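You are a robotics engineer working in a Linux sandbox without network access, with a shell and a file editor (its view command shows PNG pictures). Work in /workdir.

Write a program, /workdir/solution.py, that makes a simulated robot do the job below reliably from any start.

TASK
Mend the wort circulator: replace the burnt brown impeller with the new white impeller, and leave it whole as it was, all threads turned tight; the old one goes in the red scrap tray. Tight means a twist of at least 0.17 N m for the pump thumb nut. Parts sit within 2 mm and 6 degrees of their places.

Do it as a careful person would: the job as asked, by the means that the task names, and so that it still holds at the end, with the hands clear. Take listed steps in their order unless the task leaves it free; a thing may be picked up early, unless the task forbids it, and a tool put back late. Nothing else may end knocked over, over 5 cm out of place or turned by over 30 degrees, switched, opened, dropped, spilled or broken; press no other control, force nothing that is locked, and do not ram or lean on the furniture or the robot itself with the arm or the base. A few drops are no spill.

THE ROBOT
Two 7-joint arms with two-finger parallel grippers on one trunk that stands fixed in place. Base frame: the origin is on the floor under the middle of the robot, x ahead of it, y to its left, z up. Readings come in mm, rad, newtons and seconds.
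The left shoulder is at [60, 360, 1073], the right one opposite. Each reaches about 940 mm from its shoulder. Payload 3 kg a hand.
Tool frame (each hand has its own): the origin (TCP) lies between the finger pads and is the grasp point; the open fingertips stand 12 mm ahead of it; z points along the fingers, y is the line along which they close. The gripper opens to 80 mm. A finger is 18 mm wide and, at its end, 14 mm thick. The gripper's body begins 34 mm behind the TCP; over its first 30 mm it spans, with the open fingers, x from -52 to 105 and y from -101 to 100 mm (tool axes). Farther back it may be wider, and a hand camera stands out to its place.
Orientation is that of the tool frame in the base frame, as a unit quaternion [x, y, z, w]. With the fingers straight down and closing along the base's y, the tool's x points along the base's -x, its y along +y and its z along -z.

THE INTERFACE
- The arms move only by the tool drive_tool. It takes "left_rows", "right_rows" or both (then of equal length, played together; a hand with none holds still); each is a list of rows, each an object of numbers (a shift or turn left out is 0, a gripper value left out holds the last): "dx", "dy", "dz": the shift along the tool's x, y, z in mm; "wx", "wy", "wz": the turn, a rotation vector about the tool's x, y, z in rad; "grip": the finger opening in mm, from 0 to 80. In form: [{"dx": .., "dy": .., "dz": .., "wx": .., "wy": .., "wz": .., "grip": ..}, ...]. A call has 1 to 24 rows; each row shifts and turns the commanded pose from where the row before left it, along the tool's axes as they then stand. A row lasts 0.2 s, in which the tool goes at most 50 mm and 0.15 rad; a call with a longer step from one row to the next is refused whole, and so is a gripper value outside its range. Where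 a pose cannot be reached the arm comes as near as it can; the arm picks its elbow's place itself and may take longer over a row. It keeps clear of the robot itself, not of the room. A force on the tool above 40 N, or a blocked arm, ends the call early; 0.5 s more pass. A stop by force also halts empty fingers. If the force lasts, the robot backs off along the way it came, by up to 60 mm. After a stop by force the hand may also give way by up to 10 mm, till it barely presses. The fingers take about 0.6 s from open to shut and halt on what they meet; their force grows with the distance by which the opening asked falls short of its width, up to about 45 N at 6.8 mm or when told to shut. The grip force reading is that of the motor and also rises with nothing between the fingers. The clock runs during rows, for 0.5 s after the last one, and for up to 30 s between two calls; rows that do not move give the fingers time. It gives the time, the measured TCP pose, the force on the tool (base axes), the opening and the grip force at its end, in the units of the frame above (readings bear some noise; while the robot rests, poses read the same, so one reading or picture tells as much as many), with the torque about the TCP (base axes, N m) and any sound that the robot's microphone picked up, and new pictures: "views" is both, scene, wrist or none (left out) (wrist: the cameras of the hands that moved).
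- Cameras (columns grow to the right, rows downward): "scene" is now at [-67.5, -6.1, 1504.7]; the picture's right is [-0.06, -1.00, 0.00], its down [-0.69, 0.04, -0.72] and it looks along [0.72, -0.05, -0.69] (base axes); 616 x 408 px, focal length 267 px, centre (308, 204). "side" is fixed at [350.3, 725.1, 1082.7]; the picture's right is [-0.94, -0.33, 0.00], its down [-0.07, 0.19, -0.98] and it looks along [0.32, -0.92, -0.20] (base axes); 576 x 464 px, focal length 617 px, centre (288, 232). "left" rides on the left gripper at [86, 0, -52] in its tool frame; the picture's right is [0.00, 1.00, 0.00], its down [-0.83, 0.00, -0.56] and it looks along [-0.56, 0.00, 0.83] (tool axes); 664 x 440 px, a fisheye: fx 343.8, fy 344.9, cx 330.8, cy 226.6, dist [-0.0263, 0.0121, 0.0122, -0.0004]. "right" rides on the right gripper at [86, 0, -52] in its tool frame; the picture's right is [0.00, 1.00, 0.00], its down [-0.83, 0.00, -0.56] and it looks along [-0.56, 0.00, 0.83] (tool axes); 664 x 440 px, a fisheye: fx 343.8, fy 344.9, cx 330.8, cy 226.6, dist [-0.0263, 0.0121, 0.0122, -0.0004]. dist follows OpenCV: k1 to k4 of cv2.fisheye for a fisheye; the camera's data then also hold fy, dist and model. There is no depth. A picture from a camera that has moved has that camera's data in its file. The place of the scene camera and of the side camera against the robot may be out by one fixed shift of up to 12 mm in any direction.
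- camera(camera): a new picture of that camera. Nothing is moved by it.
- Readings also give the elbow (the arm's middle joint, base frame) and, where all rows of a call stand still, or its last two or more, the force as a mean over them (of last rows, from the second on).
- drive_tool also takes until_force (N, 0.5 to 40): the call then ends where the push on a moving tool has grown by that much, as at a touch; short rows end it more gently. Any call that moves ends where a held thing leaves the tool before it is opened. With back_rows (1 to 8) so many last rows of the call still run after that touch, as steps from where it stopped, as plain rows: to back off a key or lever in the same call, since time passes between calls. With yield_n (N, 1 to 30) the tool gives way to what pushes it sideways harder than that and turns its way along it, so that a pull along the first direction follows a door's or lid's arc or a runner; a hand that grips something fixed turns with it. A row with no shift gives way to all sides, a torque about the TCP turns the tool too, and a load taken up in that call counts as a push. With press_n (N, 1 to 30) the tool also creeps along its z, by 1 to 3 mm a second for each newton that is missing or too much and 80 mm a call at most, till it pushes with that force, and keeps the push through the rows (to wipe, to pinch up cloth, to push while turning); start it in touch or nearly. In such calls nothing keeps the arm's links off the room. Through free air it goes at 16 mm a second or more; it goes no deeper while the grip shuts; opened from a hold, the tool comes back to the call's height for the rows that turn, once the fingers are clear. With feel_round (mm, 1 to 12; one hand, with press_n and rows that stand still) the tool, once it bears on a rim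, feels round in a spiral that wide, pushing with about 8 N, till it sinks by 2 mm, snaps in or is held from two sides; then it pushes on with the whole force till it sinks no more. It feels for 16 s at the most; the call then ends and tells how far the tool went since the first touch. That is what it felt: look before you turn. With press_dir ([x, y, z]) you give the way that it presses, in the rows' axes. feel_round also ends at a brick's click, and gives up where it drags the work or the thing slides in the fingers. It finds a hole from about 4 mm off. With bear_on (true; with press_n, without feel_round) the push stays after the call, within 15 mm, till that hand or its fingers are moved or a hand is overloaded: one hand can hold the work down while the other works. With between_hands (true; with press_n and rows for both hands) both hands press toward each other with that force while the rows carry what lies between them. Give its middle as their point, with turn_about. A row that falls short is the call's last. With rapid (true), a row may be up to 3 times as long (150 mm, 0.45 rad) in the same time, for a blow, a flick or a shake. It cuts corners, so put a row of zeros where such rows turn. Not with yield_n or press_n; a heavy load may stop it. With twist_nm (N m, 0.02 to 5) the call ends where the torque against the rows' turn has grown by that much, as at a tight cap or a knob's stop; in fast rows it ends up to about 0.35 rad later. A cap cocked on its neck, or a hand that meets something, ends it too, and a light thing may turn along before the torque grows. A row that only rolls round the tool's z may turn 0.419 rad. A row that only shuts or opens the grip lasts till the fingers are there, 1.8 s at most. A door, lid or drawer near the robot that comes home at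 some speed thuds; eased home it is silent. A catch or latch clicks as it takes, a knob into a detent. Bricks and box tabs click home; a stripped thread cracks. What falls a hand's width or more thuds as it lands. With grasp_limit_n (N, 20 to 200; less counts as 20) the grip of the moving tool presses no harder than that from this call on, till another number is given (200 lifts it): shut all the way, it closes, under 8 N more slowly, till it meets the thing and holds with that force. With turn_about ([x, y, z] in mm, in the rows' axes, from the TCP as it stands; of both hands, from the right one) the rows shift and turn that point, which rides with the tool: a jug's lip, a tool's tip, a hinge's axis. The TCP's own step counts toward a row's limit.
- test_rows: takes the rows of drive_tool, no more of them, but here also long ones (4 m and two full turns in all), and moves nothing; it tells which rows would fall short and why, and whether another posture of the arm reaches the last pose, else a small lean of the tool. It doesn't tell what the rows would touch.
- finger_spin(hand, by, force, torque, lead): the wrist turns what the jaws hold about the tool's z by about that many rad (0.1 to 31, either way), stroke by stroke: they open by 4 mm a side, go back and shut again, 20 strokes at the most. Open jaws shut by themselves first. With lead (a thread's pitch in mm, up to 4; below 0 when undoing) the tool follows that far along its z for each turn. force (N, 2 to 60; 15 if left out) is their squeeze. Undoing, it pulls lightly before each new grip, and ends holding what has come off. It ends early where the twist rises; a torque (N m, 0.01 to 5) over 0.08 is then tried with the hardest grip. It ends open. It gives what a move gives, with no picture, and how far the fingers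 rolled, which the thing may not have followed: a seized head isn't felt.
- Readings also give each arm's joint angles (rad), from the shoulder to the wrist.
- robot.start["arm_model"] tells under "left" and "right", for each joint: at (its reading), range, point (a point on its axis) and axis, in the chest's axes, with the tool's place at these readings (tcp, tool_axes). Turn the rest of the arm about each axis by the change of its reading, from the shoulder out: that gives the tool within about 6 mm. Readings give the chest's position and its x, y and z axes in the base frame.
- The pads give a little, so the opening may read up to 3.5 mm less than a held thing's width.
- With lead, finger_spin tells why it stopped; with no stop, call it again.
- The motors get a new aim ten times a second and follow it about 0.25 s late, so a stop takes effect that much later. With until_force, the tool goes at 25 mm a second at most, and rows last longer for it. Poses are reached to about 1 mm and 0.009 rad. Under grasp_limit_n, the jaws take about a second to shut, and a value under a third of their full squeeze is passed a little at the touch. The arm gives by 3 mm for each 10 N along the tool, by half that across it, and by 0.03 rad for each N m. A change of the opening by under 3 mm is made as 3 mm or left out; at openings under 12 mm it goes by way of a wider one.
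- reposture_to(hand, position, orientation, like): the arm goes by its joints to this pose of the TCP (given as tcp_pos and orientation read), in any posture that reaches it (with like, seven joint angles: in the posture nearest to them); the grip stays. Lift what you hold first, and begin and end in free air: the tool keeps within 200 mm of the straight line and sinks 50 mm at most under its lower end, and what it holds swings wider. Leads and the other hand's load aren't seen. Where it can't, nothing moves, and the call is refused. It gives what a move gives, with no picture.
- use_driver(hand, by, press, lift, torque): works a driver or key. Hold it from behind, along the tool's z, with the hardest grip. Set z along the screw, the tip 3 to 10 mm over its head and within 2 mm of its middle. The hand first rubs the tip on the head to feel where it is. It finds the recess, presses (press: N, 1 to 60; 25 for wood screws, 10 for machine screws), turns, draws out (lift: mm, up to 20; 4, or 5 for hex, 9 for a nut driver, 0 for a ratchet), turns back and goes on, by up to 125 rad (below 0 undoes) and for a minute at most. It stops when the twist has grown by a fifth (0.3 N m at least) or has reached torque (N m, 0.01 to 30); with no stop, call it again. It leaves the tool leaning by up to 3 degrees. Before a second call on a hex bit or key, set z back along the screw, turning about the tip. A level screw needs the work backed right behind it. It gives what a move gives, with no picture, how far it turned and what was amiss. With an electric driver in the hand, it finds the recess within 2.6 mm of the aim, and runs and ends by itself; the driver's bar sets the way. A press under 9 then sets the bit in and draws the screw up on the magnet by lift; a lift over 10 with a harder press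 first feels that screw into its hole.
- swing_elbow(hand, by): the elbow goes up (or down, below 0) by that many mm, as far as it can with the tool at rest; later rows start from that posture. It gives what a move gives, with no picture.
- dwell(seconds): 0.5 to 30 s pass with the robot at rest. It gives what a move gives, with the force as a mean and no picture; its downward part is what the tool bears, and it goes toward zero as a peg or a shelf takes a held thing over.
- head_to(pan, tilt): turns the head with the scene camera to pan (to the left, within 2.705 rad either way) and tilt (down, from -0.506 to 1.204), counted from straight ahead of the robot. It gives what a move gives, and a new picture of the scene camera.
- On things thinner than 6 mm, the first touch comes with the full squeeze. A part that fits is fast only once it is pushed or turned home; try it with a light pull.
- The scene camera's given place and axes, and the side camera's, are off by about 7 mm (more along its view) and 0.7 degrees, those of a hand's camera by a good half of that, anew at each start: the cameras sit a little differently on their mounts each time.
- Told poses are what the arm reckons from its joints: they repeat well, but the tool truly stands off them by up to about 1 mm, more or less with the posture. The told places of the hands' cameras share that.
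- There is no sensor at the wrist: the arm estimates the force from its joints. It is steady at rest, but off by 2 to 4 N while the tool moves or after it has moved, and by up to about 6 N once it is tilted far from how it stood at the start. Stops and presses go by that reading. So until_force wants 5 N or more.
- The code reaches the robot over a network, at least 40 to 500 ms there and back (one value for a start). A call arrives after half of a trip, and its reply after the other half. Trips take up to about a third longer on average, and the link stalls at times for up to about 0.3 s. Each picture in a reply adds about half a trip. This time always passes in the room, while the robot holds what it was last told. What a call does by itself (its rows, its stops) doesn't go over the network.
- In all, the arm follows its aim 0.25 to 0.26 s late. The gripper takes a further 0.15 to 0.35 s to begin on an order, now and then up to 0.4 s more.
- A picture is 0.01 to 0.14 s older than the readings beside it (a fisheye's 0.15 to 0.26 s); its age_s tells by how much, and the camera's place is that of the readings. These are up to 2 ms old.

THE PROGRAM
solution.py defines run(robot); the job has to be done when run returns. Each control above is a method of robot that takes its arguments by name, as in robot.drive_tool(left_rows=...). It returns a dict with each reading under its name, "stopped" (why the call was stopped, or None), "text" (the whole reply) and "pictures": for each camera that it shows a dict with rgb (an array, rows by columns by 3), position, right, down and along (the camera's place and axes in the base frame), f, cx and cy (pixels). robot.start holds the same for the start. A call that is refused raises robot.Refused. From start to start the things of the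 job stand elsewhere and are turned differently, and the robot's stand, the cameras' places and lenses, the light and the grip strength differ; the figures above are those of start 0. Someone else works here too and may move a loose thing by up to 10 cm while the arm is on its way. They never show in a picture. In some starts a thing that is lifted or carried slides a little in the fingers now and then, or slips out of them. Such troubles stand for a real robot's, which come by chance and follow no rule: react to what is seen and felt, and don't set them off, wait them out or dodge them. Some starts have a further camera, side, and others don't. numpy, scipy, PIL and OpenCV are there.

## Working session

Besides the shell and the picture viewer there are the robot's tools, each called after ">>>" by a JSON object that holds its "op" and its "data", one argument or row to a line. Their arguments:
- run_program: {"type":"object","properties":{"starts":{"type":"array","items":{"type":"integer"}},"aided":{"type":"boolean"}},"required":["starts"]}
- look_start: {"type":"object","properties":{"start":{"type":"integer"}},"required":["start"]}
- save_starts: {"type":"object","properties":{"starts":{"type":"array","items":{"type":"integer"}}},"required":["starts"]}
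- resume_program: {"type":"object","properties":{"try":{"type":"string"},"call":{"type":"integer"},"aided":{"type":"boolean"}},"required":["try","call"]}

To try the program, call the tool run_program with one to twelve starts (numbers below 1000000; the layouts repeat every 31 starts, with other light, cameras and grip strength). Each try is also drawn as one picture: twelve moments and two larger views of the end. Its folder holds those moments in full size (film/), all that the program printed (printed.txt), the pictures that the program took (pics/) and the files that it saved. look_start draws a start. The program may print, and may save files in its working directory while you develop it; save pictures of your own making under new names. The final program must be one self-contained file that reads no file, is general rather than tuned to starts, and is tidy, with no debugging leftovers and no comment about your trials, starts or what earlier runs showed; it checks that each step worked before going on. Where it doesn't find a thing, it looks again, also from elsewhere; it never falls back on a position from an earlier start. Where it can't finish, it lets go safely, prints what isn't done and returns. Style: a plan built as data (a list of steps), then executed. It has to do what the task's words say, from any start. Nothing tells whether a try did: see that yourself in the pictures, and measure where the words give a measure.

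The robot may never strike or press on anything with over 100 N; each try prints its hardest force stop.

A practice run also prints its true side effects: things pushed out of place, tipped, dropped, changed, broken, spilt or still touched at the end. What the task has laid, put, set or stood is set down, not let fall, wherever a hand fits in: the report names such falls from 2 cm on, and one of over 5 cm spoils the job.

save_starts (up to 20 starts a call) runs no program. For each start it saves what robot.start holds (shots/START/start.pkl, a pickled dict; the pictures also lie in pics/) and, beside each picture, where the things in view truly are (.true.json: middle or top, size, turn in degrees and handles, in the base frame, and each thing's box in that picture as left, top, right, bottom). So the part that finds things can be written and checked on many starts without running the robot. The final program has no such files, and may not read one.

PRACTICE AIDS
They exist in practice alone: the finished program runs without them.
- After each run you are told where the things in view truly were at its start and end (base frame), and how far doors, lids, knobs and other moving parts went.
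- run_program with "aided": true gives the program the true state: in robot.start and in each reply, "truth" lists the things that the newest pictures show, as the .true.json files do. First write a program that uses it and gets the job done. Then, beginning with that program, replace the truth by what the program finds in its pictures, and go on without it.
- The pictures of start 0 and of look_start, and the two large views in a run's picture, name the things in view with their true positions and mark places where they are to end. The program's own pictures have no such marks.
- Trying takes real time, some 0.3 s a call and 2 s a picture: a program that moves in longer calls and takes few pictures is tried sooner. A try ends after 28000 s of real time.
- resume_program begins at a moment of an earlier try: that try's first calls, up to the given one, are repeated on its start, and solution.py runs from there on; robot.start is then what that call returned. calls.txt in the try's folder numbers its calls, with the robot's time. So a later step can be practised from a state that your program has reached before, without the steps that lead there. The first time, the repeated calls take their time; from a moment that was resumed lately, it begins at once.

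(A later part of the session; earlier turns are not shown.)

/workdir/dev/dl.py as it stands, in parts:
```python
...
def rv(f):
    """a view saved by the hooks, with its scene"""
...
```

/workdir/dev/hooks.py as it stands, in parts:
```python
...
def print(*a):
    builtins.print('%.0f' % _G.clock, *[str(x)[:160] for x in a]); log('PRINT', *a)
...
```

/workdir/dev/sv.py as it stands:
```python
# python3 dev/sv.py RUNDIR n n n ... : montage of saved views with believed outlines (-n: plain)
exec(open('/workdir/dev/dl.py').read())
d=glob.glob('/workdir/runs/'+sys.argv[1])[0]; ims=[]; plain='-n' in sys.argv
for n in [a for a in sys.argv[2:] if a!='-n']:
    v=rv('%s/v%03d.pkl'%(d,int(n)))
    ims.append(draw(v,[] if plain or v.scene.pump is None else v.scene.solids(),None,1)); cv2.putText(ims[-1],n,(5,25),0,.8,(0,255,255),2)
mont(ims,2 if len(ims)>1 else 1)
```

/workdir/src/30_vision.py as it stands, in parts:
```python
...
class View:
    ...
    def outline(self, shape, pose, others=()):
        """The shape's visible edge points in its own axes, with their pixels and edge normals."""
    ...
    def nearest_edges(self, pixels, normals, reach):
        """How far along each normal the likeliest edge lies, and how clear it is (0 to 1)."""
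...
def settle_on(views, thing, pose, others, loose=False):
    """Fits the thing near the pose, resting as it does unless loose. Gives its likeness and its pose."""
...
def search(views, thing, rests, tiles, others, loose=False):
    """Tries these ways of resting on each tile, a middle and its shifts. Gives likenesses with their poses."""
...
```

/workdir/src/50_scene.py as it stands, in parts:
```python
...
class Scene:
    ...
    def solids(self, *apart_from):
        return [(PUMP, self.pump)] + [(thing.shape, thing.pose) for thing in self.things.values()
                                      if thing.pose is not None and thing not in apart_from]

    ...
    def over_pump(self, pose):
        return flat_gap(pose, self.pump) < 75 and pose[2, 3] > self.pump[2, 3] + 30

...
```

View /workdir/dev/a.png

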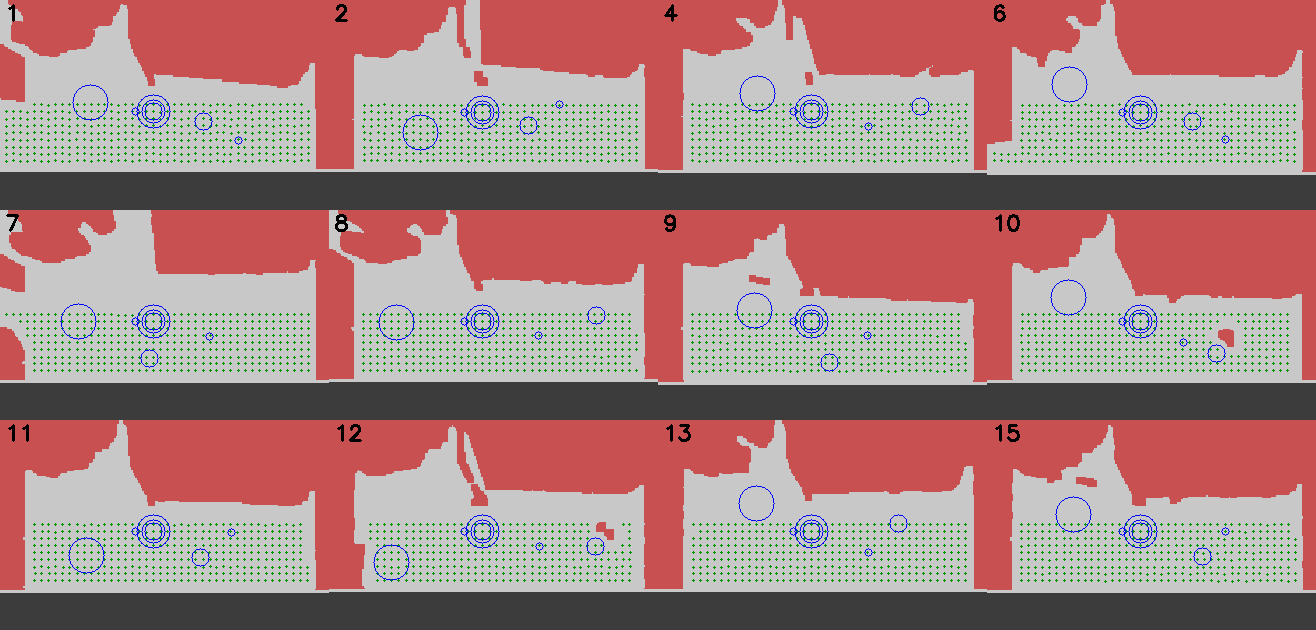

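>>> {"op": "resume_program", "data": {
  "try": "023_start6",
  "call": 180
}}

```text
start 6: the program ran to its end; ended at 489 s after 1 calls; force stops 0; side effects: none; picture: runs/024_start6/film.png
truly, at the start (base frame, mm): white impeller middle [667.0, -198.0, 773.0], turned -87.0 degrees; steel pump head middle [681.0, -50.0, 837.0], turned -90.0 degrees; pump thumb nut middle [695.0, 2.0, 825.0], turned -90.0 degrees; pump thumb nut middle [695.0, -102.0, 825.0], turned -90.0 degrees; red scrap tray top [772.0, 153.0, 749.0], turned -104.0 degrees; red scrap tray middle [772.0, 153.0, 760.0], turned -104.0 degrees
truly, at the end (base frame, mm): white impeller middle [667.0, -198.0, 773.0], turned -87.0 degrees; steel pump head middle [664.0, -384.0, 771.0], turned -120.0 degrees; pump thumb nut middle [614.0, 109.0, 753.0], turned 11.0 degrees; pump thumb nut middle [615.0, -291.0, 753.0], turned -15.0 degrees; burnt brown impeller middle [754.0, 140.0, 777.0], turned -90.0 degrees; red scrap tray top [772.0, 153.0, 749.0], turned -104.0 degrees; red scrap tray middle [772.0, 153.0, 760.0], turned -104.0 degrees; washer carton middle [905.0, 165.0, 756.0], turned -82.0 degrees; clamp carton middle [890.0, 250.0, 760.0], turned -96.0 degrees; cleaning powder tub middle [980.0, 95.0, 782.0], turned -90.0 degrees; seal pot middle [990.0, 180.0, 767.0], turned -90.0 degrees; grease tin middle [975.0, 260.0, 762.0], turned -90.0 degrees; leaflet middle [899.0, -253.0, 878.0], turned -89.0 degrees
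on: [0.001, 1.0, 0.0, 0.0]
left_contact_force: [2.1, 0.4, 1.1]
left_ft_torque: [0.18, 0.09, 0.03]
left_opening: 80.1
left_finger_force: 0.0
left_joint angles: [0.084, -0.768, -0.166, 2.594, -0.119, 1.311, -0.005]
left_elbow: [-98.9, 387.0, 1356.8]
right_tcp_pos: [753.8, 130.6, 863.2]
right_orientation: [-0.251, 0.957, 0.035, 0.14]
right_contact_force: [0.5, 1.7, -0.1]
right_ft_torque: [-0.07, 0.06, 0.22]
right_opening: 32.0
right_finger_force: 0.1
right_joint angles: [0.623, 1.567, 0.002, 0.101, -0.038, 1.187, 0.12]
right_elbow: [317.1, -174.9, 992.2]
right hand out of reach, approached as far as the arm can: row 2 (row 2: joint 4 at its end (1 is at the shoulder); short by 28.0 mm and 0.035 rad)
right joints allow a turn about the tool's z of: [1.92, -3.665]
chest position: [-0.0, 0.0, 1073.2]
chest axes: [[1.0, 0.0, 0.0], [0.0, 1.0, 0.0], [0.0, 0.0, 1.0]]
head pan, tilt: [0.026, 0.756]
clock: 488.9
left_tcp_pos: [381.1, 398.9, 1130.1]
left_orientation: [0.001, 1.0, 0.0, 0.0]
left_contact_force: [2.1, 0.5, 1.1]
left_ft_torque: [0.17, 0.08, 0.02]
left_opening: 80.1
left_finger_force: 0.1
left_joint angles: [0.086, -0.766, -0.166, 2.594, -0.119, 1.311, -0.005]
left_elbow: [-98.9, 387.0, 1356.8]
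right_tcp_pos: [753.8, 130.9, 863.1]
right_orientation: [-0.251, 0.957, 0.035, 0.14]
right_contact_force: [0.3, 1.1, 0.0]
right_ft_torque: [-0.11, 0.08, 0.23]
right_opening: 32.0
right_finger_force: 0.0
right_joint angles: [0.623, 1.566, 0.0, 0.105, -0.038, 1.185, 0.12]
right_elbow: [317.1, -174.9, 992.2]
right hand out of reach, approached as far as the arm can: row 1 (row 1: joint 4 at its end (1 is at the shoulder); short by 30.0 mm and 0.0 rad)
right joints allow a turn about the tool's z of: [1.92, -3.665]
chest position: [-0.0, 0.0, 1073.2]
chest axes: [[1.0, 0.0, 0.0], [0.0, 1.0, 0.0], [0.0, 0.0, 1.0]]
head pan, tilt: [0.026, 0.756]
```

```bash
cd /workdir; sed -n '/slipped out of the fingers/,$p' runs/023_start10/log.txt | grep " view\|seek" | tail -n +5 | head -24 | cut -c1-100 | tr '\n' ';' | sed 's/  */ /g'; cat > solution.py <<'E'
def run(robot):
    s = robot.start
    print({k: [ [round(x,2) for x in j['range']] for j in v['joints']] if isinstance(v, dict) and 'joints' in v else str(v)[:300] for k, v in s.get('arm_model', {}).items()})
    like = list(s['right_joint angles']); like[1] -= 0.4; like[3] = 0.85
    r = robot.reposture_to(hand='right', position=s['right_tcp_pos'], orientation=s['right_orientation'], like=like)
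    print('\n'.join(l for l in r['text'].split('\n') if not l.startswith('left')))
    r = robot.drive_tool(right_rows=[{'dx': 30.0}]*3)
    print('\n'.join(l for l in r['text'].split('\n') if l.startswith('right')))
E
```

```text
 459.5 view v024 right [ 43.1 186.4 113.6] y30 l-19 r-0.4; 464.5 view v025 right [ -89. -215.2 106.6] y-15 l0 r-0.1; 475.8 view v026 right [ -73.6 -176.2 160.7] y-10 l-0 r0.1; 478.6 view v027 right [-123.5 -175.8 184.8] y0 l-0 r0.1; 481.1 view v028 right [-164. -125.8 220.4] y0 l0 r-0.0; 481.1 seek new impeller True [45 43 42 42] [ 78.9 -261. 47.6] yaw12.7 tilt138.7 | err [-153.4; 501.1 view v029 right [-164. -125.9 220.3] y0 l0 r-0.0; 506.1 view v030 right [ -19.5 -266.1 185.3] y0 l0 r-0.0; 508.8 view v031 right [ -31.5 -215.7 220. ] y0 l0 r-0.0; 508.8 seek new impeller False [43 36 36 33] [ 78.9 -261. 47.6] yaw12.7 tilt138.7 | err [-153.; 522.8 view v032 right [-129.8 -219.9 300.4] y0 l0 r-0.0; 525.7 view v033 right [-130. 40.2 300.7] y0 l0 r-0.0; 525.7 seek new impeller True [48 44 44 43] [-174.4 453.7 47.5] yaw89.9 tilt139.5 | err [-392.5; 556.5 view v034 right [-129.9 40.1 300.6] y0 l0 r-0.0; 561.1 view v035 right [-129.9 40.1 300.6] y0 l0 r-0.0; 562.6 view v036 right [-129.9 40.1 300.6] y0 l0 r-0.0; 567.1 view v037 right [-129.9 40.1 300.6] y0 l0 r-0.0; 568.7 view v038 right [-129.9 40.1 300.6] y0 l0 r-0.0; 573.4 view v039 right [-129.9 40.1 300.6] y0 l0 r-0.0; 574.9 view v040 right [-129.9 40.1 300.6] y0 l0 r-0.0; 579.5 view v041 right [-129.9 40.1 300.6] y0 l0 r-0.0; 581.1 view v042 right [-129.9 40.1 300.6] y0 l0 r-0.0; 585.5 view v043 right [-129.9 40.1 300.6] y0 l0 r-0.0; 587.1 view v044 right [-129.9 40.1 300.6] y0 l0 r-0.0;
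```

>>> {"op": "resume_program", "data": {
  "try": "023_start6",
  "call": 180
}}

```text
start 6: the program ran to its end; ended at 492 s after 2 calls; force stops 0; side effects: none; picture: runs/025_start6/film.png
truly, at the start (base frame, mm): white impeller middle [667.0, -198.0, 773.0], turned -87.0 degrees; steel pump head middle [681.0, -50.0, 837.0], turned -90.0 degrees; pump thumb nut middle [695.0, 2.0, 825.0], turned -90.0 degrees; pump thumb nut middle [695.0, -102.0, 825.0], turned -90.0 degrees; red scrap tray top [772.0, 153.0, 749.0], turned -104.0 degrees; red scrap tray middle [772.0, 153.0, 760.0], turned -104.0 degrees
truly, at the end (base frame, mm): white impeller middle [667.0, -198.0, 773.0], turned -87.0 degrees; steel pump head middle [664.0, -384.0, 771.0], turned -120.0 degrees; pump thumb nut middle [614.0, 109.0, 753.0], turned 11.0 degrees; pump thumb nut middle [615.0, -291.0, 753.0], turned -15.0 degrees; burnt brown impeller middle [754.0, 140.0, 777.0], turned -90.0 degrees; red scrap tray top [772.0, 153.0, 749.0], turned -104.0 degrees; red scrap tray middle [772.0, 153.0, 760.0], turned -104.0 degrees; washer carton middle [905.0, 165.0, 756.0], turned -82.0 degrees; clamp carton middle [890.0, 250.0, 760.0], turned -96.0 degrees; cleaning powder tub middle [980.0, 95.0, 782.0], turned -90.0 degrees; seal pot middle [990.0, 180.0, 767.0], turned -90.0 degrees; grease tin middle [975.0, 260.0, 762.0], turned -90.0 degrees; leaflet middle [899.0, -253.0, 878.0], turned -89.0 degrees
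{'left': "{'at': [0.29304, -0.02234, 0.08744, 1.92841, 0.00157, 1.23534, 0.37943], 'range': [[-2.86234, 2.86234], [-1.72788, 1.72788], [-2.86234, 2.86234], [0.10472, 3.03687], [-2.86234, 2.86234], [-0.57596, 3.12414], [-3.64774, 2.07694]], 'point': [[60.0, 360.0, 0.0], [60.0, 360.0, 0.0], [53.2, 362.0, 315.9]", 'right': "{'at': [0.15638, -0.33999, 0.15359, 2.28272, 0.0548, 1.19573, 0.28082], 'range': [[-2.86234, 2.86234], [-1.72788, 1.72788], [-2.86234, 2.86234], [0.10472, 3.03687], [-2.86234, 2.86234], [-0.57596, 3.12414], [-3.64774, 2.07694]], 'point': [[60.0, -360.0, 0.0], [60.0, -360.0, 0.0], [-44.1, -376.4, 297"}
clock: 490.0
right_tcp_pos: [754.3, 130.2, 863.2]
right_orientation: [-0.25, 0.958, 0.034, 0.139]
right_contact_force: [-0.6, 1.1, 1.2]
right_ft_torque: [-0.11, -0.06, 0.25]
right_opening: 32.0
right_finger_force: 0.1
right_joint angles: [0.534, 1.178, 0.18, 0.824, -0.25, 0.869, 0.204]
right_elbow: [331.0, -182.9, 1119.0]
chest position: [-0.0, 0.0, 1073.2]
chest axes: [[1.0, 0.0, 0.0], [0.0, 1.0, 0.0], [0.0, 0.0, 1.0]]
head pan, tilt: [0.026, 0.756]
right_tcp_pos: [678.4, 88.7, 837.3]
right_orientation: [-0.25, 0.958, 0.035, 0.139]
right_contact_force: [0.0, 2.2, 0.3]
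right_ft_torque: [-0.06, -0.22, 0.12]
right_opening: 32.0
right_finger_force: 0.1
right_joint angles: [0.466, 0.855, 0.195, 1.499, -0.339, 0.531, 0.333]
right_elbow: [312.8, -215.0, 1219.0]
right joints allow a turn about the tool's z of: [2.269, -4.363]
```

```bash
cd /workdir; python3 dev/sv.py '023_start10' 29 30 31 35
```

```text
(no output)
```

View /workdir/dev/a.png

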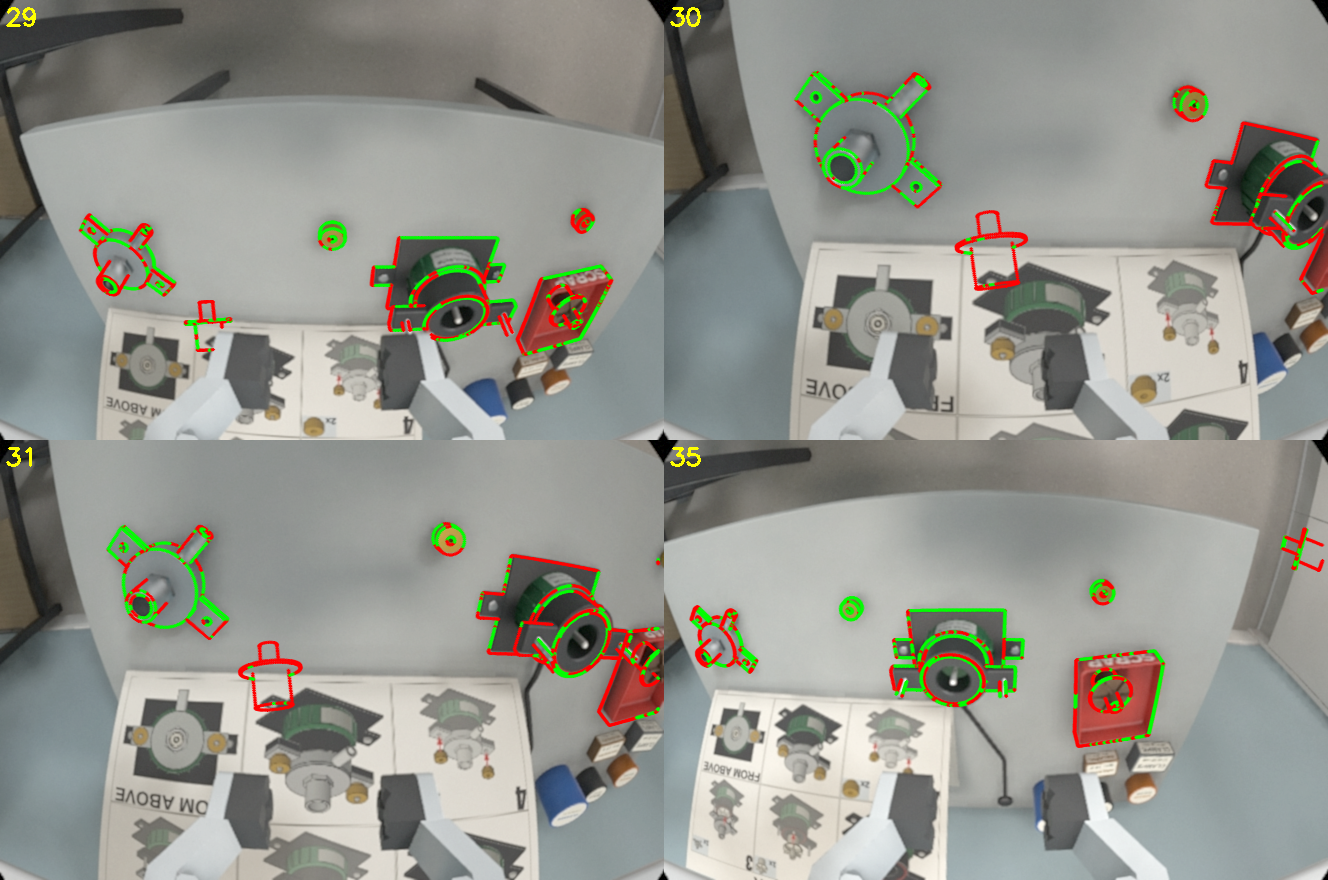

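```bash
cd /workdir; cat > dev/t13.py <<'E'
# old and new agreement at true poses and ghosts
exec(open('/workdir/dev/dl.py').read())
def scores(v,shape,pose,others):
    _,pixels,normals=v.outline(shape,pose,others)
    if len(pixels)<12: return None
    offset,clear=v.nearest_edges(pixels,normals,1.0); m=clear*np.exp(-.5*offset**2)
    _,cell,crowd=np.unique(pixels//3@(1,1000),return_inverse=True,return_counts=True); w=1/crowd[cell]
    a=np.arange(6)*math.pi/6; W=(np.column_stack([np.cos(a),np.sin(a)])@normals.T)**2*w
    s=W@m/W.sum(1)
    return m.mean(),w@m/w.sum(),s.min()
import collections
R=collections.defaultdict(list)
for d in sorted(glob.glob('/workdir/runs/023*')):
    L=open(d+'/log.txt').read().split('\n'); last=None
    for l in L:
        m=re.search(r' view v(\d+)',l)
        if m: last=int(m.group(1))
        m=re.search(r'confirm (.*?) True',l)
        if m:
            v=rv(d+'/v%03d.pkl'%last); th=v.scene.things[m.group(1)]
            try: th.pose=rv(d+'/v%03d.pkl'%(last+1)).scene.things[m.group(1)].pose if th.dropped else th.pose
            except: pass
            o=v.scene.solids(th); sc,p=settle_on([v],th,th.pose,o)
            ghost='tilt13' in l or 'tilt14' in l
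            if sc>.4: R[(th.name,'ghost' if ghost else 'pump' if v.scene.over_pump(p) else 'table')].append(scores(v,th.shape,p,o))
for k in sorted(R): a=np.array(R[k]); print(k,len(a),'min',a.min(0),'median',np.median(a,0),'max',a.max(0))
E
python3 dev/t13.py; cat dev/t6.py | head -40
```

```text
('head', 'pump') 29 min [0.69 0.71 0.67] median [0.72 0.74 0.71] max [0.8  0.82 0.78]
('head', 'table') 21 min [0.63 0.65 0.64] median [0.68 0.71 0.68] max [0.72 0.74 0.72]
('left nut', 'pump') 9 min [0.64 0.65 0.61] median [0.7  0.73 0.71] max [0.78 0.8  0.74]
('left nut', 'table') 22 min [0.73 0.76 0.71] median [0.86 0.87 0.83] max [0.89 0.91 0.89]
('new impeller', 'ghost') 12 min [0.49 0.32 0.05] median [0.54 0.35 0.06] max [0.55 0.39 0.09]
('new impeller', 'pump') 9 min [0.76 0.75 0.68] median [0.78 0.77 0.71] max [0.8  0.79 0.75]
('new impeller', 'table') 10 min [0.68 0.67 0.59] median [0.73 0.72 0.67] max [0.77 0.76 0.73]
('old impeller', 'pump') 12 min [0.56 0.54 0.53] median [0.63 0.63 0.59] max [0.71 0.69 0.64]
('old impeller', 'table') 20 min [0.59 0.6  0.53] median [0.68 0.68 0.66] max [0.77 0.77 0.75]
('right nut', 'pump') 9 min [0.67 0.69 0.62] median [0.78 0.81 0.75] max [0.81 0.83 0.8 ]
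('right nut', 'table') 22 min [0.81 0.82 0.78] median [0.86 0.89 0.84] max [0.91 0.92 0.9 ]
('tray', 'table') 11 min [0.61 0.61 0.53] median [0.73 0.75 0.7 ] max [0.84 0.87 0.84]
exec(open('/workdir/dev/dl.py').read())
class R:
    def test_rows(s,**k): return {'text':'every row is in reach'}
def ft(P,T):
    T=inverse(P)@T; y = math.atan2(-T[0, 1], T[1, 1]); r = np.degrees(rotation_between(pointing_down(y), T))
    return '%s y%.0f l%.0f' % (T[:3, 3].round(), math.degrees(y), r[1])
for st in [int(a) for a in sys.argv[1:]]:
    fs=sorted(glob.glob('runs/013_start%d/snap_*.pkl'%st))
    vs=[cview(f) for f in fs if re.search(r'_(s[ABC]|c\d).pkl',f)]
    P=vs[0].pump; sc=Scene(); sc.set_pump(P)
    s=load('shots/%d/start.pkl'%st); arms=[Arm(R(),s,h) for h in ('right','left')]
    for n,key in (('tray','tray'),('new impeller','white')):
        t=[x for v in vs for x in tr(v,key)][0]; sc.things[n].pose=shift(*t['centre'][:2],P[2,3])@turn(z=np.radians(t['yaw']) if n=='tray' else 0)
    sc.table=Table(P,vs,sc.solids())
    lost=[f for f in fs if 'lost' in f]
    if lost:
        v=cview(lost[0]); T=sc.things['new impeller']; t0=time.time()
        print('seek',sc.seek(T,[v],np.array(tr(v,'white')[0]['centre'])+(40,-50,0),150),moved(T.pose,(0,0,28)),np.degrees(tilt_of(T.pose)),tr(v,'white')[0]['centre'],likeness([v],T,T.pose,sc.solids(T)),'%.1fs'%(time.time()-t0))
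    print('--',st)
    for n,kind in (('right nut',OnTable),('left nut',OnTable),('head',OnTable),('old impeller',InTray),('new impeller',OnPump),('head',OnPump),('right nut',OnPump),('left nut',OnPump)):
        T=sc.things[n]; goal=kind(sc,T,arms)
        for k in range(4):
            t0=time.time()
            stages=[goal]+[OnTable(sc,T,arms,goal.point,t) for t in T.tilts if t<=T.nearest_tilt()]
            for g in stages:
                p=plan_pick(sc,[(arms[0],0),(arms[1],90)],T,g)
                if p: break
            if not p: print(n,'NO PLAN'); break
            arm,stance,grip,w=p
            c,pose=best_pose(sc,arm,T,grip,w,*g.offers())
            print('%-12s %-7s'%(n,type(g).__name__),arm.side,ft(P,stance@grip),'->',ft(P,pose@grip),'cost %.0f'%c,'%.1fs'%(time.time()-t0))
            T.pose=pose
            if g is goal: break
```

```bash
cd /workdir; ls; wc -l src/*.py; cat build.sh
```

```text
__pycache__
build.sh
dev
pics
runs
shots
solution.py
src
start0
  230 src/10_geometry.py
  128 src/20_things.py
  319 src/30_vision.py
  158 src/40_arm.py
  351 src/50_scene.py
  344 src/60_job.py
 1530 total
#!/bin/bash
# ./build.sh            final program
# ./build.sh dev [x.py] with logging hooks (and an extra dev file)
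cd /workdir
if [ "$1" = dev ]; then shift; cat src/*.py dev/hooks.py "$@" > solution.py; else cat src/*.py > solution.py; fi
python3 -m py_compile solution.py && wc -l solution.py
```

```bash
cd /workdir; cat src/10_geometry.py src/20_things.py
```

```text
"""Mends the wort circulator: nuts and head off, impeller changed, head and nuts on again.

Lengths are in mm and angles in rad. A pose is a 4 x 4 matrix, in the base frame unless said
otherwise. Parts are found by fitting the edges of simple solid models to the hand cameras' pictures.
"""
import contextlib
import functools
import itertools
import math
import types

import cv2
import numpy as np
from scipy.spatial.transform import Rotation


class Trouble(Exception):
    """A step cannot be finished."""


class Mishap(Trouble):
    """Something went wrong that another attempt may put right."""


# ---------------------------------------------------------------- geometry

def shift(x=0.0, y=0.0, z=0.0):
    pose = np.eye(4)
    pose[:3, 3] = x, y, z
    return pose


def turn(x=0.0, y=0.0, z=0.0):
    """The pose that turns by this rotation vector."""
    pose = np.eye(4)
    pose[:3, :3] = cv2.Rodrigues(np.array([x, y, z], float))[0]
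    return pose


def nudge(six):
    return shift(*six[:3]) @ turn(*six[3:])


def about(point, change):
    """The same change, with its turn made about a point."""
    return shift(*point) @ change @ shift(*-np.asarray(point))


def inverse(pose):
    back = np.eye(4)
    back[:3, :3] = pose[:3, :3].T
    back[:3, 3] = -pose[:3, :3].T @ pose[:3, 3]
    return back


def moved(pose, points):
    return np.asarray(points, float) @ pose[:3, :3].T + pose[:3, 3]


def rotation_between(a, b):
    """The rotation vector, in the axes of pose a, that turns it into pose b."""
    return Rotation.from_matrix(a[:3, :3].T @ b[:3, :3]).as_rotvec()


def gap(a, b):
    return float(np.linalg.norm(a[:3, 3] - b[:3, 3]))


def flat_gap(a, b):
    return float(np.linalg.norm(a[:2, 3] - b[:2, 3]))


def yaw_of(pose):
    return math.atan2(pose[1, 0], pose[0, 0])


def tilt_of(pose):
    return math.acos(np.clip(pose[2, 2], -1, 1))


def wrapped(angle):
    return (angle + math.pi) % (2 * math.pi) - math.pi


# ---------------------------------------------------------------- solids and their edges

EDGE_STEP = 1.5
SKIN = 0.35


def spaced(low, high, step):
    return np.linspace(low, high, math.ceil((high - low) / step) + 1)


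def line_samples(a, b):
    a, b = np.array(a, float), np.array(b, float)
    length = np.linalg.norm(b - a)
    count = max(1, int(length / EDGE_STEP))
    points = a + np.outer((np.arange(count) + 0.5) / count, b - a)
    return np.hstack([points, np.tile((b - a) / length, (count, 1))])


def circle_samples(radius, z):
    count = max(16, int(2 * math.pi * radius / EDGE_STEP))
    angle = (np.arange(count) + 0.5) * 2 * math.pi / count
    cos, sin = np.cos(angle), np.sin(angle)
    return np.column_stack([radius * cos, radius * sin, np.full(count, z), -sin, cos, np.zeros(count)])


def span(start, ray, low, high):
    """The stretch of each ray, as multiples of it, that lies between two bounds."""
    ray = np.where(np.abs(ray) < 1e-9, 1e-9, ray)
    a, b = (low - start) / ray, (high - start) / ray
    return np.minimum(a, b), np.maximum(a, b)


def box_hides(points, eye, low, high):
    near, far = span(points, eye - points, low, high)
    return np.maximum(near.max(1), 0) < np.minimum(far.min(1), 1)


def box_distance(points, low, high):
    out = np.maximum(low - points, points - high)
    return np.linalg.norm(np.maximum(out, 0), axis=1) + np.minimum(out.max(1), 0)


class Rod:
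    """A cylinder along the z of its place.

    `shows` names the edges to look for (foot, top, sides), `stops` what it is in the way of.
    """

    def __init__(self, radius, foot, top, shows='foot top sides', place=np.eye(4), stops='hand eye'):
        self.radius, self.foot, self.top = radius, foot, top
        self.shows, self.place, self.stops = shows, place, stops
        self.rims = [circle_samples(radius, z) for name, z in (('foot', foot), ('top', top)) if name in shows]

    def edges(self, eye):
        away = math.hypot(eye[0], eye[1])
        if 'sides' not in self.shows or away <= self.radius:
            return self.rims
        angles = math.atan2(eye[1], eye[0]) + np.array([-1, 1]) * math.acos(self.radius / away)
        return self.rims + [line_samples((x, y, self.foot), (x, y, self.top))
                            for x, y in self.radius * np.column_stack([np.cos(angles), np.sin(angles)])]

    def hides(self, points, eye):
        ray = eye - points
        a = (ray[:, :2] ** 2).sum(1) + 1e-9
        b = (ray[:, :2] * points[:, :2]).sum(1)
        square = b * b - a * ((points[:, :2] ** 2).sum(1) - (self.radius - SKIN) ** 2)
        root = np.sqrt(np.maximum(square, 0))
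        near, far = span(points[:, 2], ray[:, 2], self.foot + SKIN, self.top - SKIN)
        near, far = np.maximum(near, (-b - root) / a), np.minimum(far, (-b + root) / a)
        return (square > 0) & (np.maximum(near, 0) < np.minimum(far, 1))

    def surface(self):
        angles = np.linspace(0, 2 * math.pi, 24 if self.radius > 15 else 8, endpoint=False)
        rim = self.radius * np.column_stack([np.cos(angles), np.sin(angles)])
        return np.array([(*spot, z) for z in spaced(self.foot, self.top, max(16, self.radius)) for spot in rim])

    def distance(self, points):
        out = np.hypot(points[:, 0], points[:, 1]) - self.radius
        up = np.maximum(self.foot - points[:, 2], points[:, 2] - self.top)
        return np.hypot(np.maximum(out, 0), np.maximum(up, 0)) + np.minimum(np.maximum(out, up), 0)


class Slab:
    """A box in the axes of its place. Its edges to look for are its outline and those of its top."""

    def __init__(self, xs, ys, zs, shows='outline top', place=np.eye(4), stops='hand eye'):
        self.bounds = np.sort(np.array([xs, ys, zs], float), axis=1)
        self.low, self.high = self.bounds.T
        self.shows, self.place, self.stops, self.lines = shows, place, stops, []
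        for axes in itertools.combinations(range(3), 2) if shows else ():
            for ends in itertools.product((0, 1), repeat=2):
                start, stop = self.low.copy(), self.high.copy()
                start[list(axes)] = stop[list(axes)] = self.bounds[axes, ends]
                self.lines.append((list(zip(axes, ends)), line_samples(start, stop)))

    def edges(self, eye):
        facing = np.column_stack([eye < self.low, eye > self.high])
        return [line for faces, line in self.lines
                if facing[faces[0]] != facing[faces[1]] or ('top' in self.shows and (2, 1) in faces)]

    def hides(self, points, eye):
        return box_hides(points, eye, self.low + SKIN, self.high - SKIN)

    def surface(self):
        grid = np.array(list(itertools.product(*(spaced(*bound, 12) for bound in self.bounds))))
        return grid[self.distance(grid) > -0.01]

    def distance(self, points):
        return box_distance(points, self.low, self.high)


def ring(radius, z, place=np.eye(4)):
    """A circle drawn on a face, such as the mouth of a hole."""
    return Rod(radius, z, z, 'top', place, stops='')


class Shape:
    """A thing made of rods and slabs. All points and eyes are given in its own axes."""

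    def __init__(self, *pieces):
        self.pieces = [(piece, inverse(piece.place)) for piece in pieces]
        self.solids = [(piece, back) for piece, back in self.pieces if 'hand' in piece.stops]
        points = np.vstack([moved(piece.place, piece.surface()) for piece, _ in self.solids])
        self.low, self.high = points.min(0), points.max(0)
        self.points = points[self.distance(points) > -1]

    def outline(self, eye):
        """Points and directions of the edges that can be seen from the eye."""
        found = np.vstack([np.hstack([moved(piece.place, edge[:, :3]), edge[:, 3:] @ piece.place[:3, :3].T])
                           for piece, back in self.pieces for edge in piece.edges(moved(back, eye))])
        return found[~self.hides(found[:, :3], eye)]

    def hides(self, points, eye):
        hidden = box_hides(points, eye, self.low, self.high)
        if hidden.any():
            hidden[hidden] = np.any([piece.hides(moved(back, points[hidden]), moved(back, eye))
                                     for piece, back in self.pieces if 'eye' in piece.stops], axis=0)
        return hidden

    def distance(self, points):
        """How far the points are from the shape: exact up to 30 mm, a lower bound beyond."""
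        far = box_distance(points, self.low, self.high)
        near = far < 30
        if near.any():
            far[near] = np.min([piece.distance(moved(back, points[near])) for piece, back in self.solids], axis=0)
        return far


# ---------------------------------------------------------------- the things
# Each has its origin in the middle of its foot. The pump's outlet points along -x.

STUD_Y = 52.0
DECK = 66.0
NUT_SEAT = 72.0
THREAD_LENGTH = 6.0
TRAY_FLOOR = 4.0


def pump_pieces():
    return [Slab((-50, 50), (-55, 55), (0, 3.5), 'outline'),
            Slab((-12, 12), (-77, 77), (0, 3), 'outline'),
            Rod(40.7, 0, 34.2, 'top'),
            Rod(35.5, 34.2, DECK, 'foot sides'),
            Slab((-12.4, 12.4), (-64.8, 64.8), (56.7, DECK - 0.5), 'outline'),
            ring(30.2, DECK + 0.4), ring(32.8, DECK + 0.4),
            *(Rod(3, DECK - 1, 91, 'sides', shift(y=y)) for y in (-STUD_Y, STUD_Y))]


def head_pieces(place=np.eye(4)):
    outlet = place @ shift(z=10.6) @ turn(y=-math.pi / 2)
    return [Rod(36, 0, 18.8, place=place),
            Slab((-13, 13), (-64.8, 64.8), (0, 5.8), place=place),
            *(ring(3.8, 5.8, place @ shift(y=y)) for y in (-STUD_Y, STUD_Y)),
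            Rod(15.5, 0, 24, '', place),
            Rod(13.5, 18.8, 52, 'top sides', place), ring(9.7, 52, place),
            Rod(7, 30, 63.8, 'top sides', outlet), ring(4, 63.8, outlet)]


def nut_pieces(place=np.eye(4)):
    return [Rod(11.6, 5, 16, place=place), Rod(8, 0, 5.5, 'foot', place), ring(3.2, 16, place), ring(3.2, 0, place)]


@functools.lru_cache(None)
def hand_shape(opening, whole=False):
    """The gripper in the tool's axes: what hides things from its camera, or the whole of it."""
    tip = 12 if whole else 10
    pieces = [Slab((-32, 32), (-101, 101), (-46, -34), '')]
    for side in (turn(), turn(z=math.pi)):
        pad = side @ shift(y=opening / 2)
        pieces += [Slab((-9, 9), (0, 14), (-9, tip), '', pad),
                   Slab((-10, 10), (-9, 1), (-38, 0), '', pad @ shift(y=14, z=-1) @ turn(x=0.62))]
    if whole:
        pieces += [Slab((-52, -32), (-45, 45), (-55, -44), ''), Slab((32, 85), (-22, 22), (-49, -38), ''),
                   Slab((85, 106), (-22, 22), (-96, -52), ''), Rod(58, -230, -100, ''),
                   Slab((-32, 32), (-101, 101), (-100, -99), '')]
    return Shape(*pieces)


HAND_CORNERS = np.array([(9, 0, 12), (-9, 0, 12), (85, 0, -38), (106, 0, -52), (-32, 0, -34), (-52, 0, -44)])
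PUMP = Shape(*pump_pieces())
HEAD = Shape(*head_pieces())
NUT = Shape(*nut_pieces())
WHOLE_PUMP = Shape(*pump_pieces(), *head_pieces(shift(z=DECK)),
                   *nut_pieces(shift(0, STUD_Y, NUT_SEAT)), *nut_pieces(shift(0, -STUD_Y, NUT_SEAT)))
IMPELLER = Shape(Rod(16, 0, 31.5, 'foot sides'), Rod(26.8, 31.5, 33.5), Rod(25.5, 33.5, 40.6, '', stops='hand'),
                 Rod(8, 33.5, 56, 'top sides'), ring(3.5, 56))
TRAY = Shape(Slab((-54, 54), (-64, 64), (0, 29), 'outline', stops=''),
             Slab((-52, 52), (-62, 62), (0, TRAY_FLOOR), ''),
             *(Slab((-53, 53), (side * 60, side * 64), (0, 29), '') for side in (-1, 1)),
             *(Slab((side * 50, side * 54), (-63, 63), (0, 29), '') for side in (-1, 1)))

# Bounds on green over red and on blue over red, with the picture's own cast taken out.
TINTS = {'yellow': ((0.65, 1.1), (0.0, 0.58)), 'brown': ((0.5, 0.95), (0.3, 0.84)),
         'red': ((0.0, 0.55), (0.0, 0.55)), 'plain': ((0.87, 1.35), (0.8, 1.4))}


class Thing:
    """A loose thing, and where it is believed to be.

    middle: height of its middle on its axis. tilts: the tilts in degrees at which it can lie.
    holds: where the fingers can take it, the best first. period: the turn about its axis after
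    which it looks the same, or 0 if it is round. seat: its pose on the pump.
    entry: how far above its seat it first meets the pump.
    """

    def __init__(self, name, shape, tint, middle, tilts=(0,), holds=(), period=0.0, seat=None, entry=0.0):
        self.name, self.shape, self.tint, self.middle = name, shape, tint, np.array([0, 0, middle], float)
        self.tilts, self.holds, self.period, self.seat, self.entry = tilts, holds, period, seat, entry
        self.core = self.middle + 0.7 * (shape.points[::len(shape.points) // 20] - self.middle)
        self.pose, self.dropped = None, False

    def place(self):
        return moved(self.pose, self.middle)

    def nearest_tilt(self):
        return min(self.tilts, key=lambda tilt: abs(tilt - math.degrees(tilt_of(self.pose))))

    def resting(self, tilt):
        """Its pose when it lies at this tilt on the plane z = 0, with its middle over the origin."""
        pose = turn(y=math.radians(tilt)) @ shift(*-self.middle)
        return shift(z=-moved(pose, self.shape.points)[:, 2].min()) @ pose

    def rests(self, tilt):
        """The ways in which it can lie on a plane at this tilt, in steps of turn."""
        period = 2 * math.pi if tilt % 180 else self.period
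        step = 7 / self.shape.high[:2].max()
        return [turn(z=yaw) @ self.resting(tilt) for yaw in np.arange(0, period or step, step)]


def across(width, *heights):
    """Holds across the axis. A hold is a pose whose y axis joins the pads, and the width there."""
    return [(shift(z=height), width) for height in heights]


def end_to_end(length, *offsets):
    return [(shift(offset, 0, length / 2) @ turn(x=sign * math.pi / 2), length) for offset in offsets for sign in (1, -1)]


def thumb_nut(name, y):
    return Thing(name, NUT, 'yellow', 10.5, (0, 54, 90, 180), across(23.2, 15, 18, 10, 3) + end_to_end(16, 0),
                 seat=shift(0, y, NUT_SEAT), entry=19)


def impeller(name, tint):
    return Thing(name, IMPELLER, tint, 32, (0, 72, 139, 180), across(16, 57) + across(32, 12) + end_to_end(56, -5, 5),
                 seat=shift(z=36), entry=33)


def all_things():
    things = [thumb_nut('right nut', -STUD_Y), thumb_nut('left nut', STUD_Y),
              Thing('head', HEAD, 'plain', 5, (0,), across(27, 42), 2 * math.pi, seat=shift(z=DECK), entry=25),
              impeller('old impeller', 'brown'), impeller('new impeller', 'plain'),
              Thing('tray', TRAY, 'red', 2, period=math.pi)]
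    return {thing.name: thing for thing in things}
```

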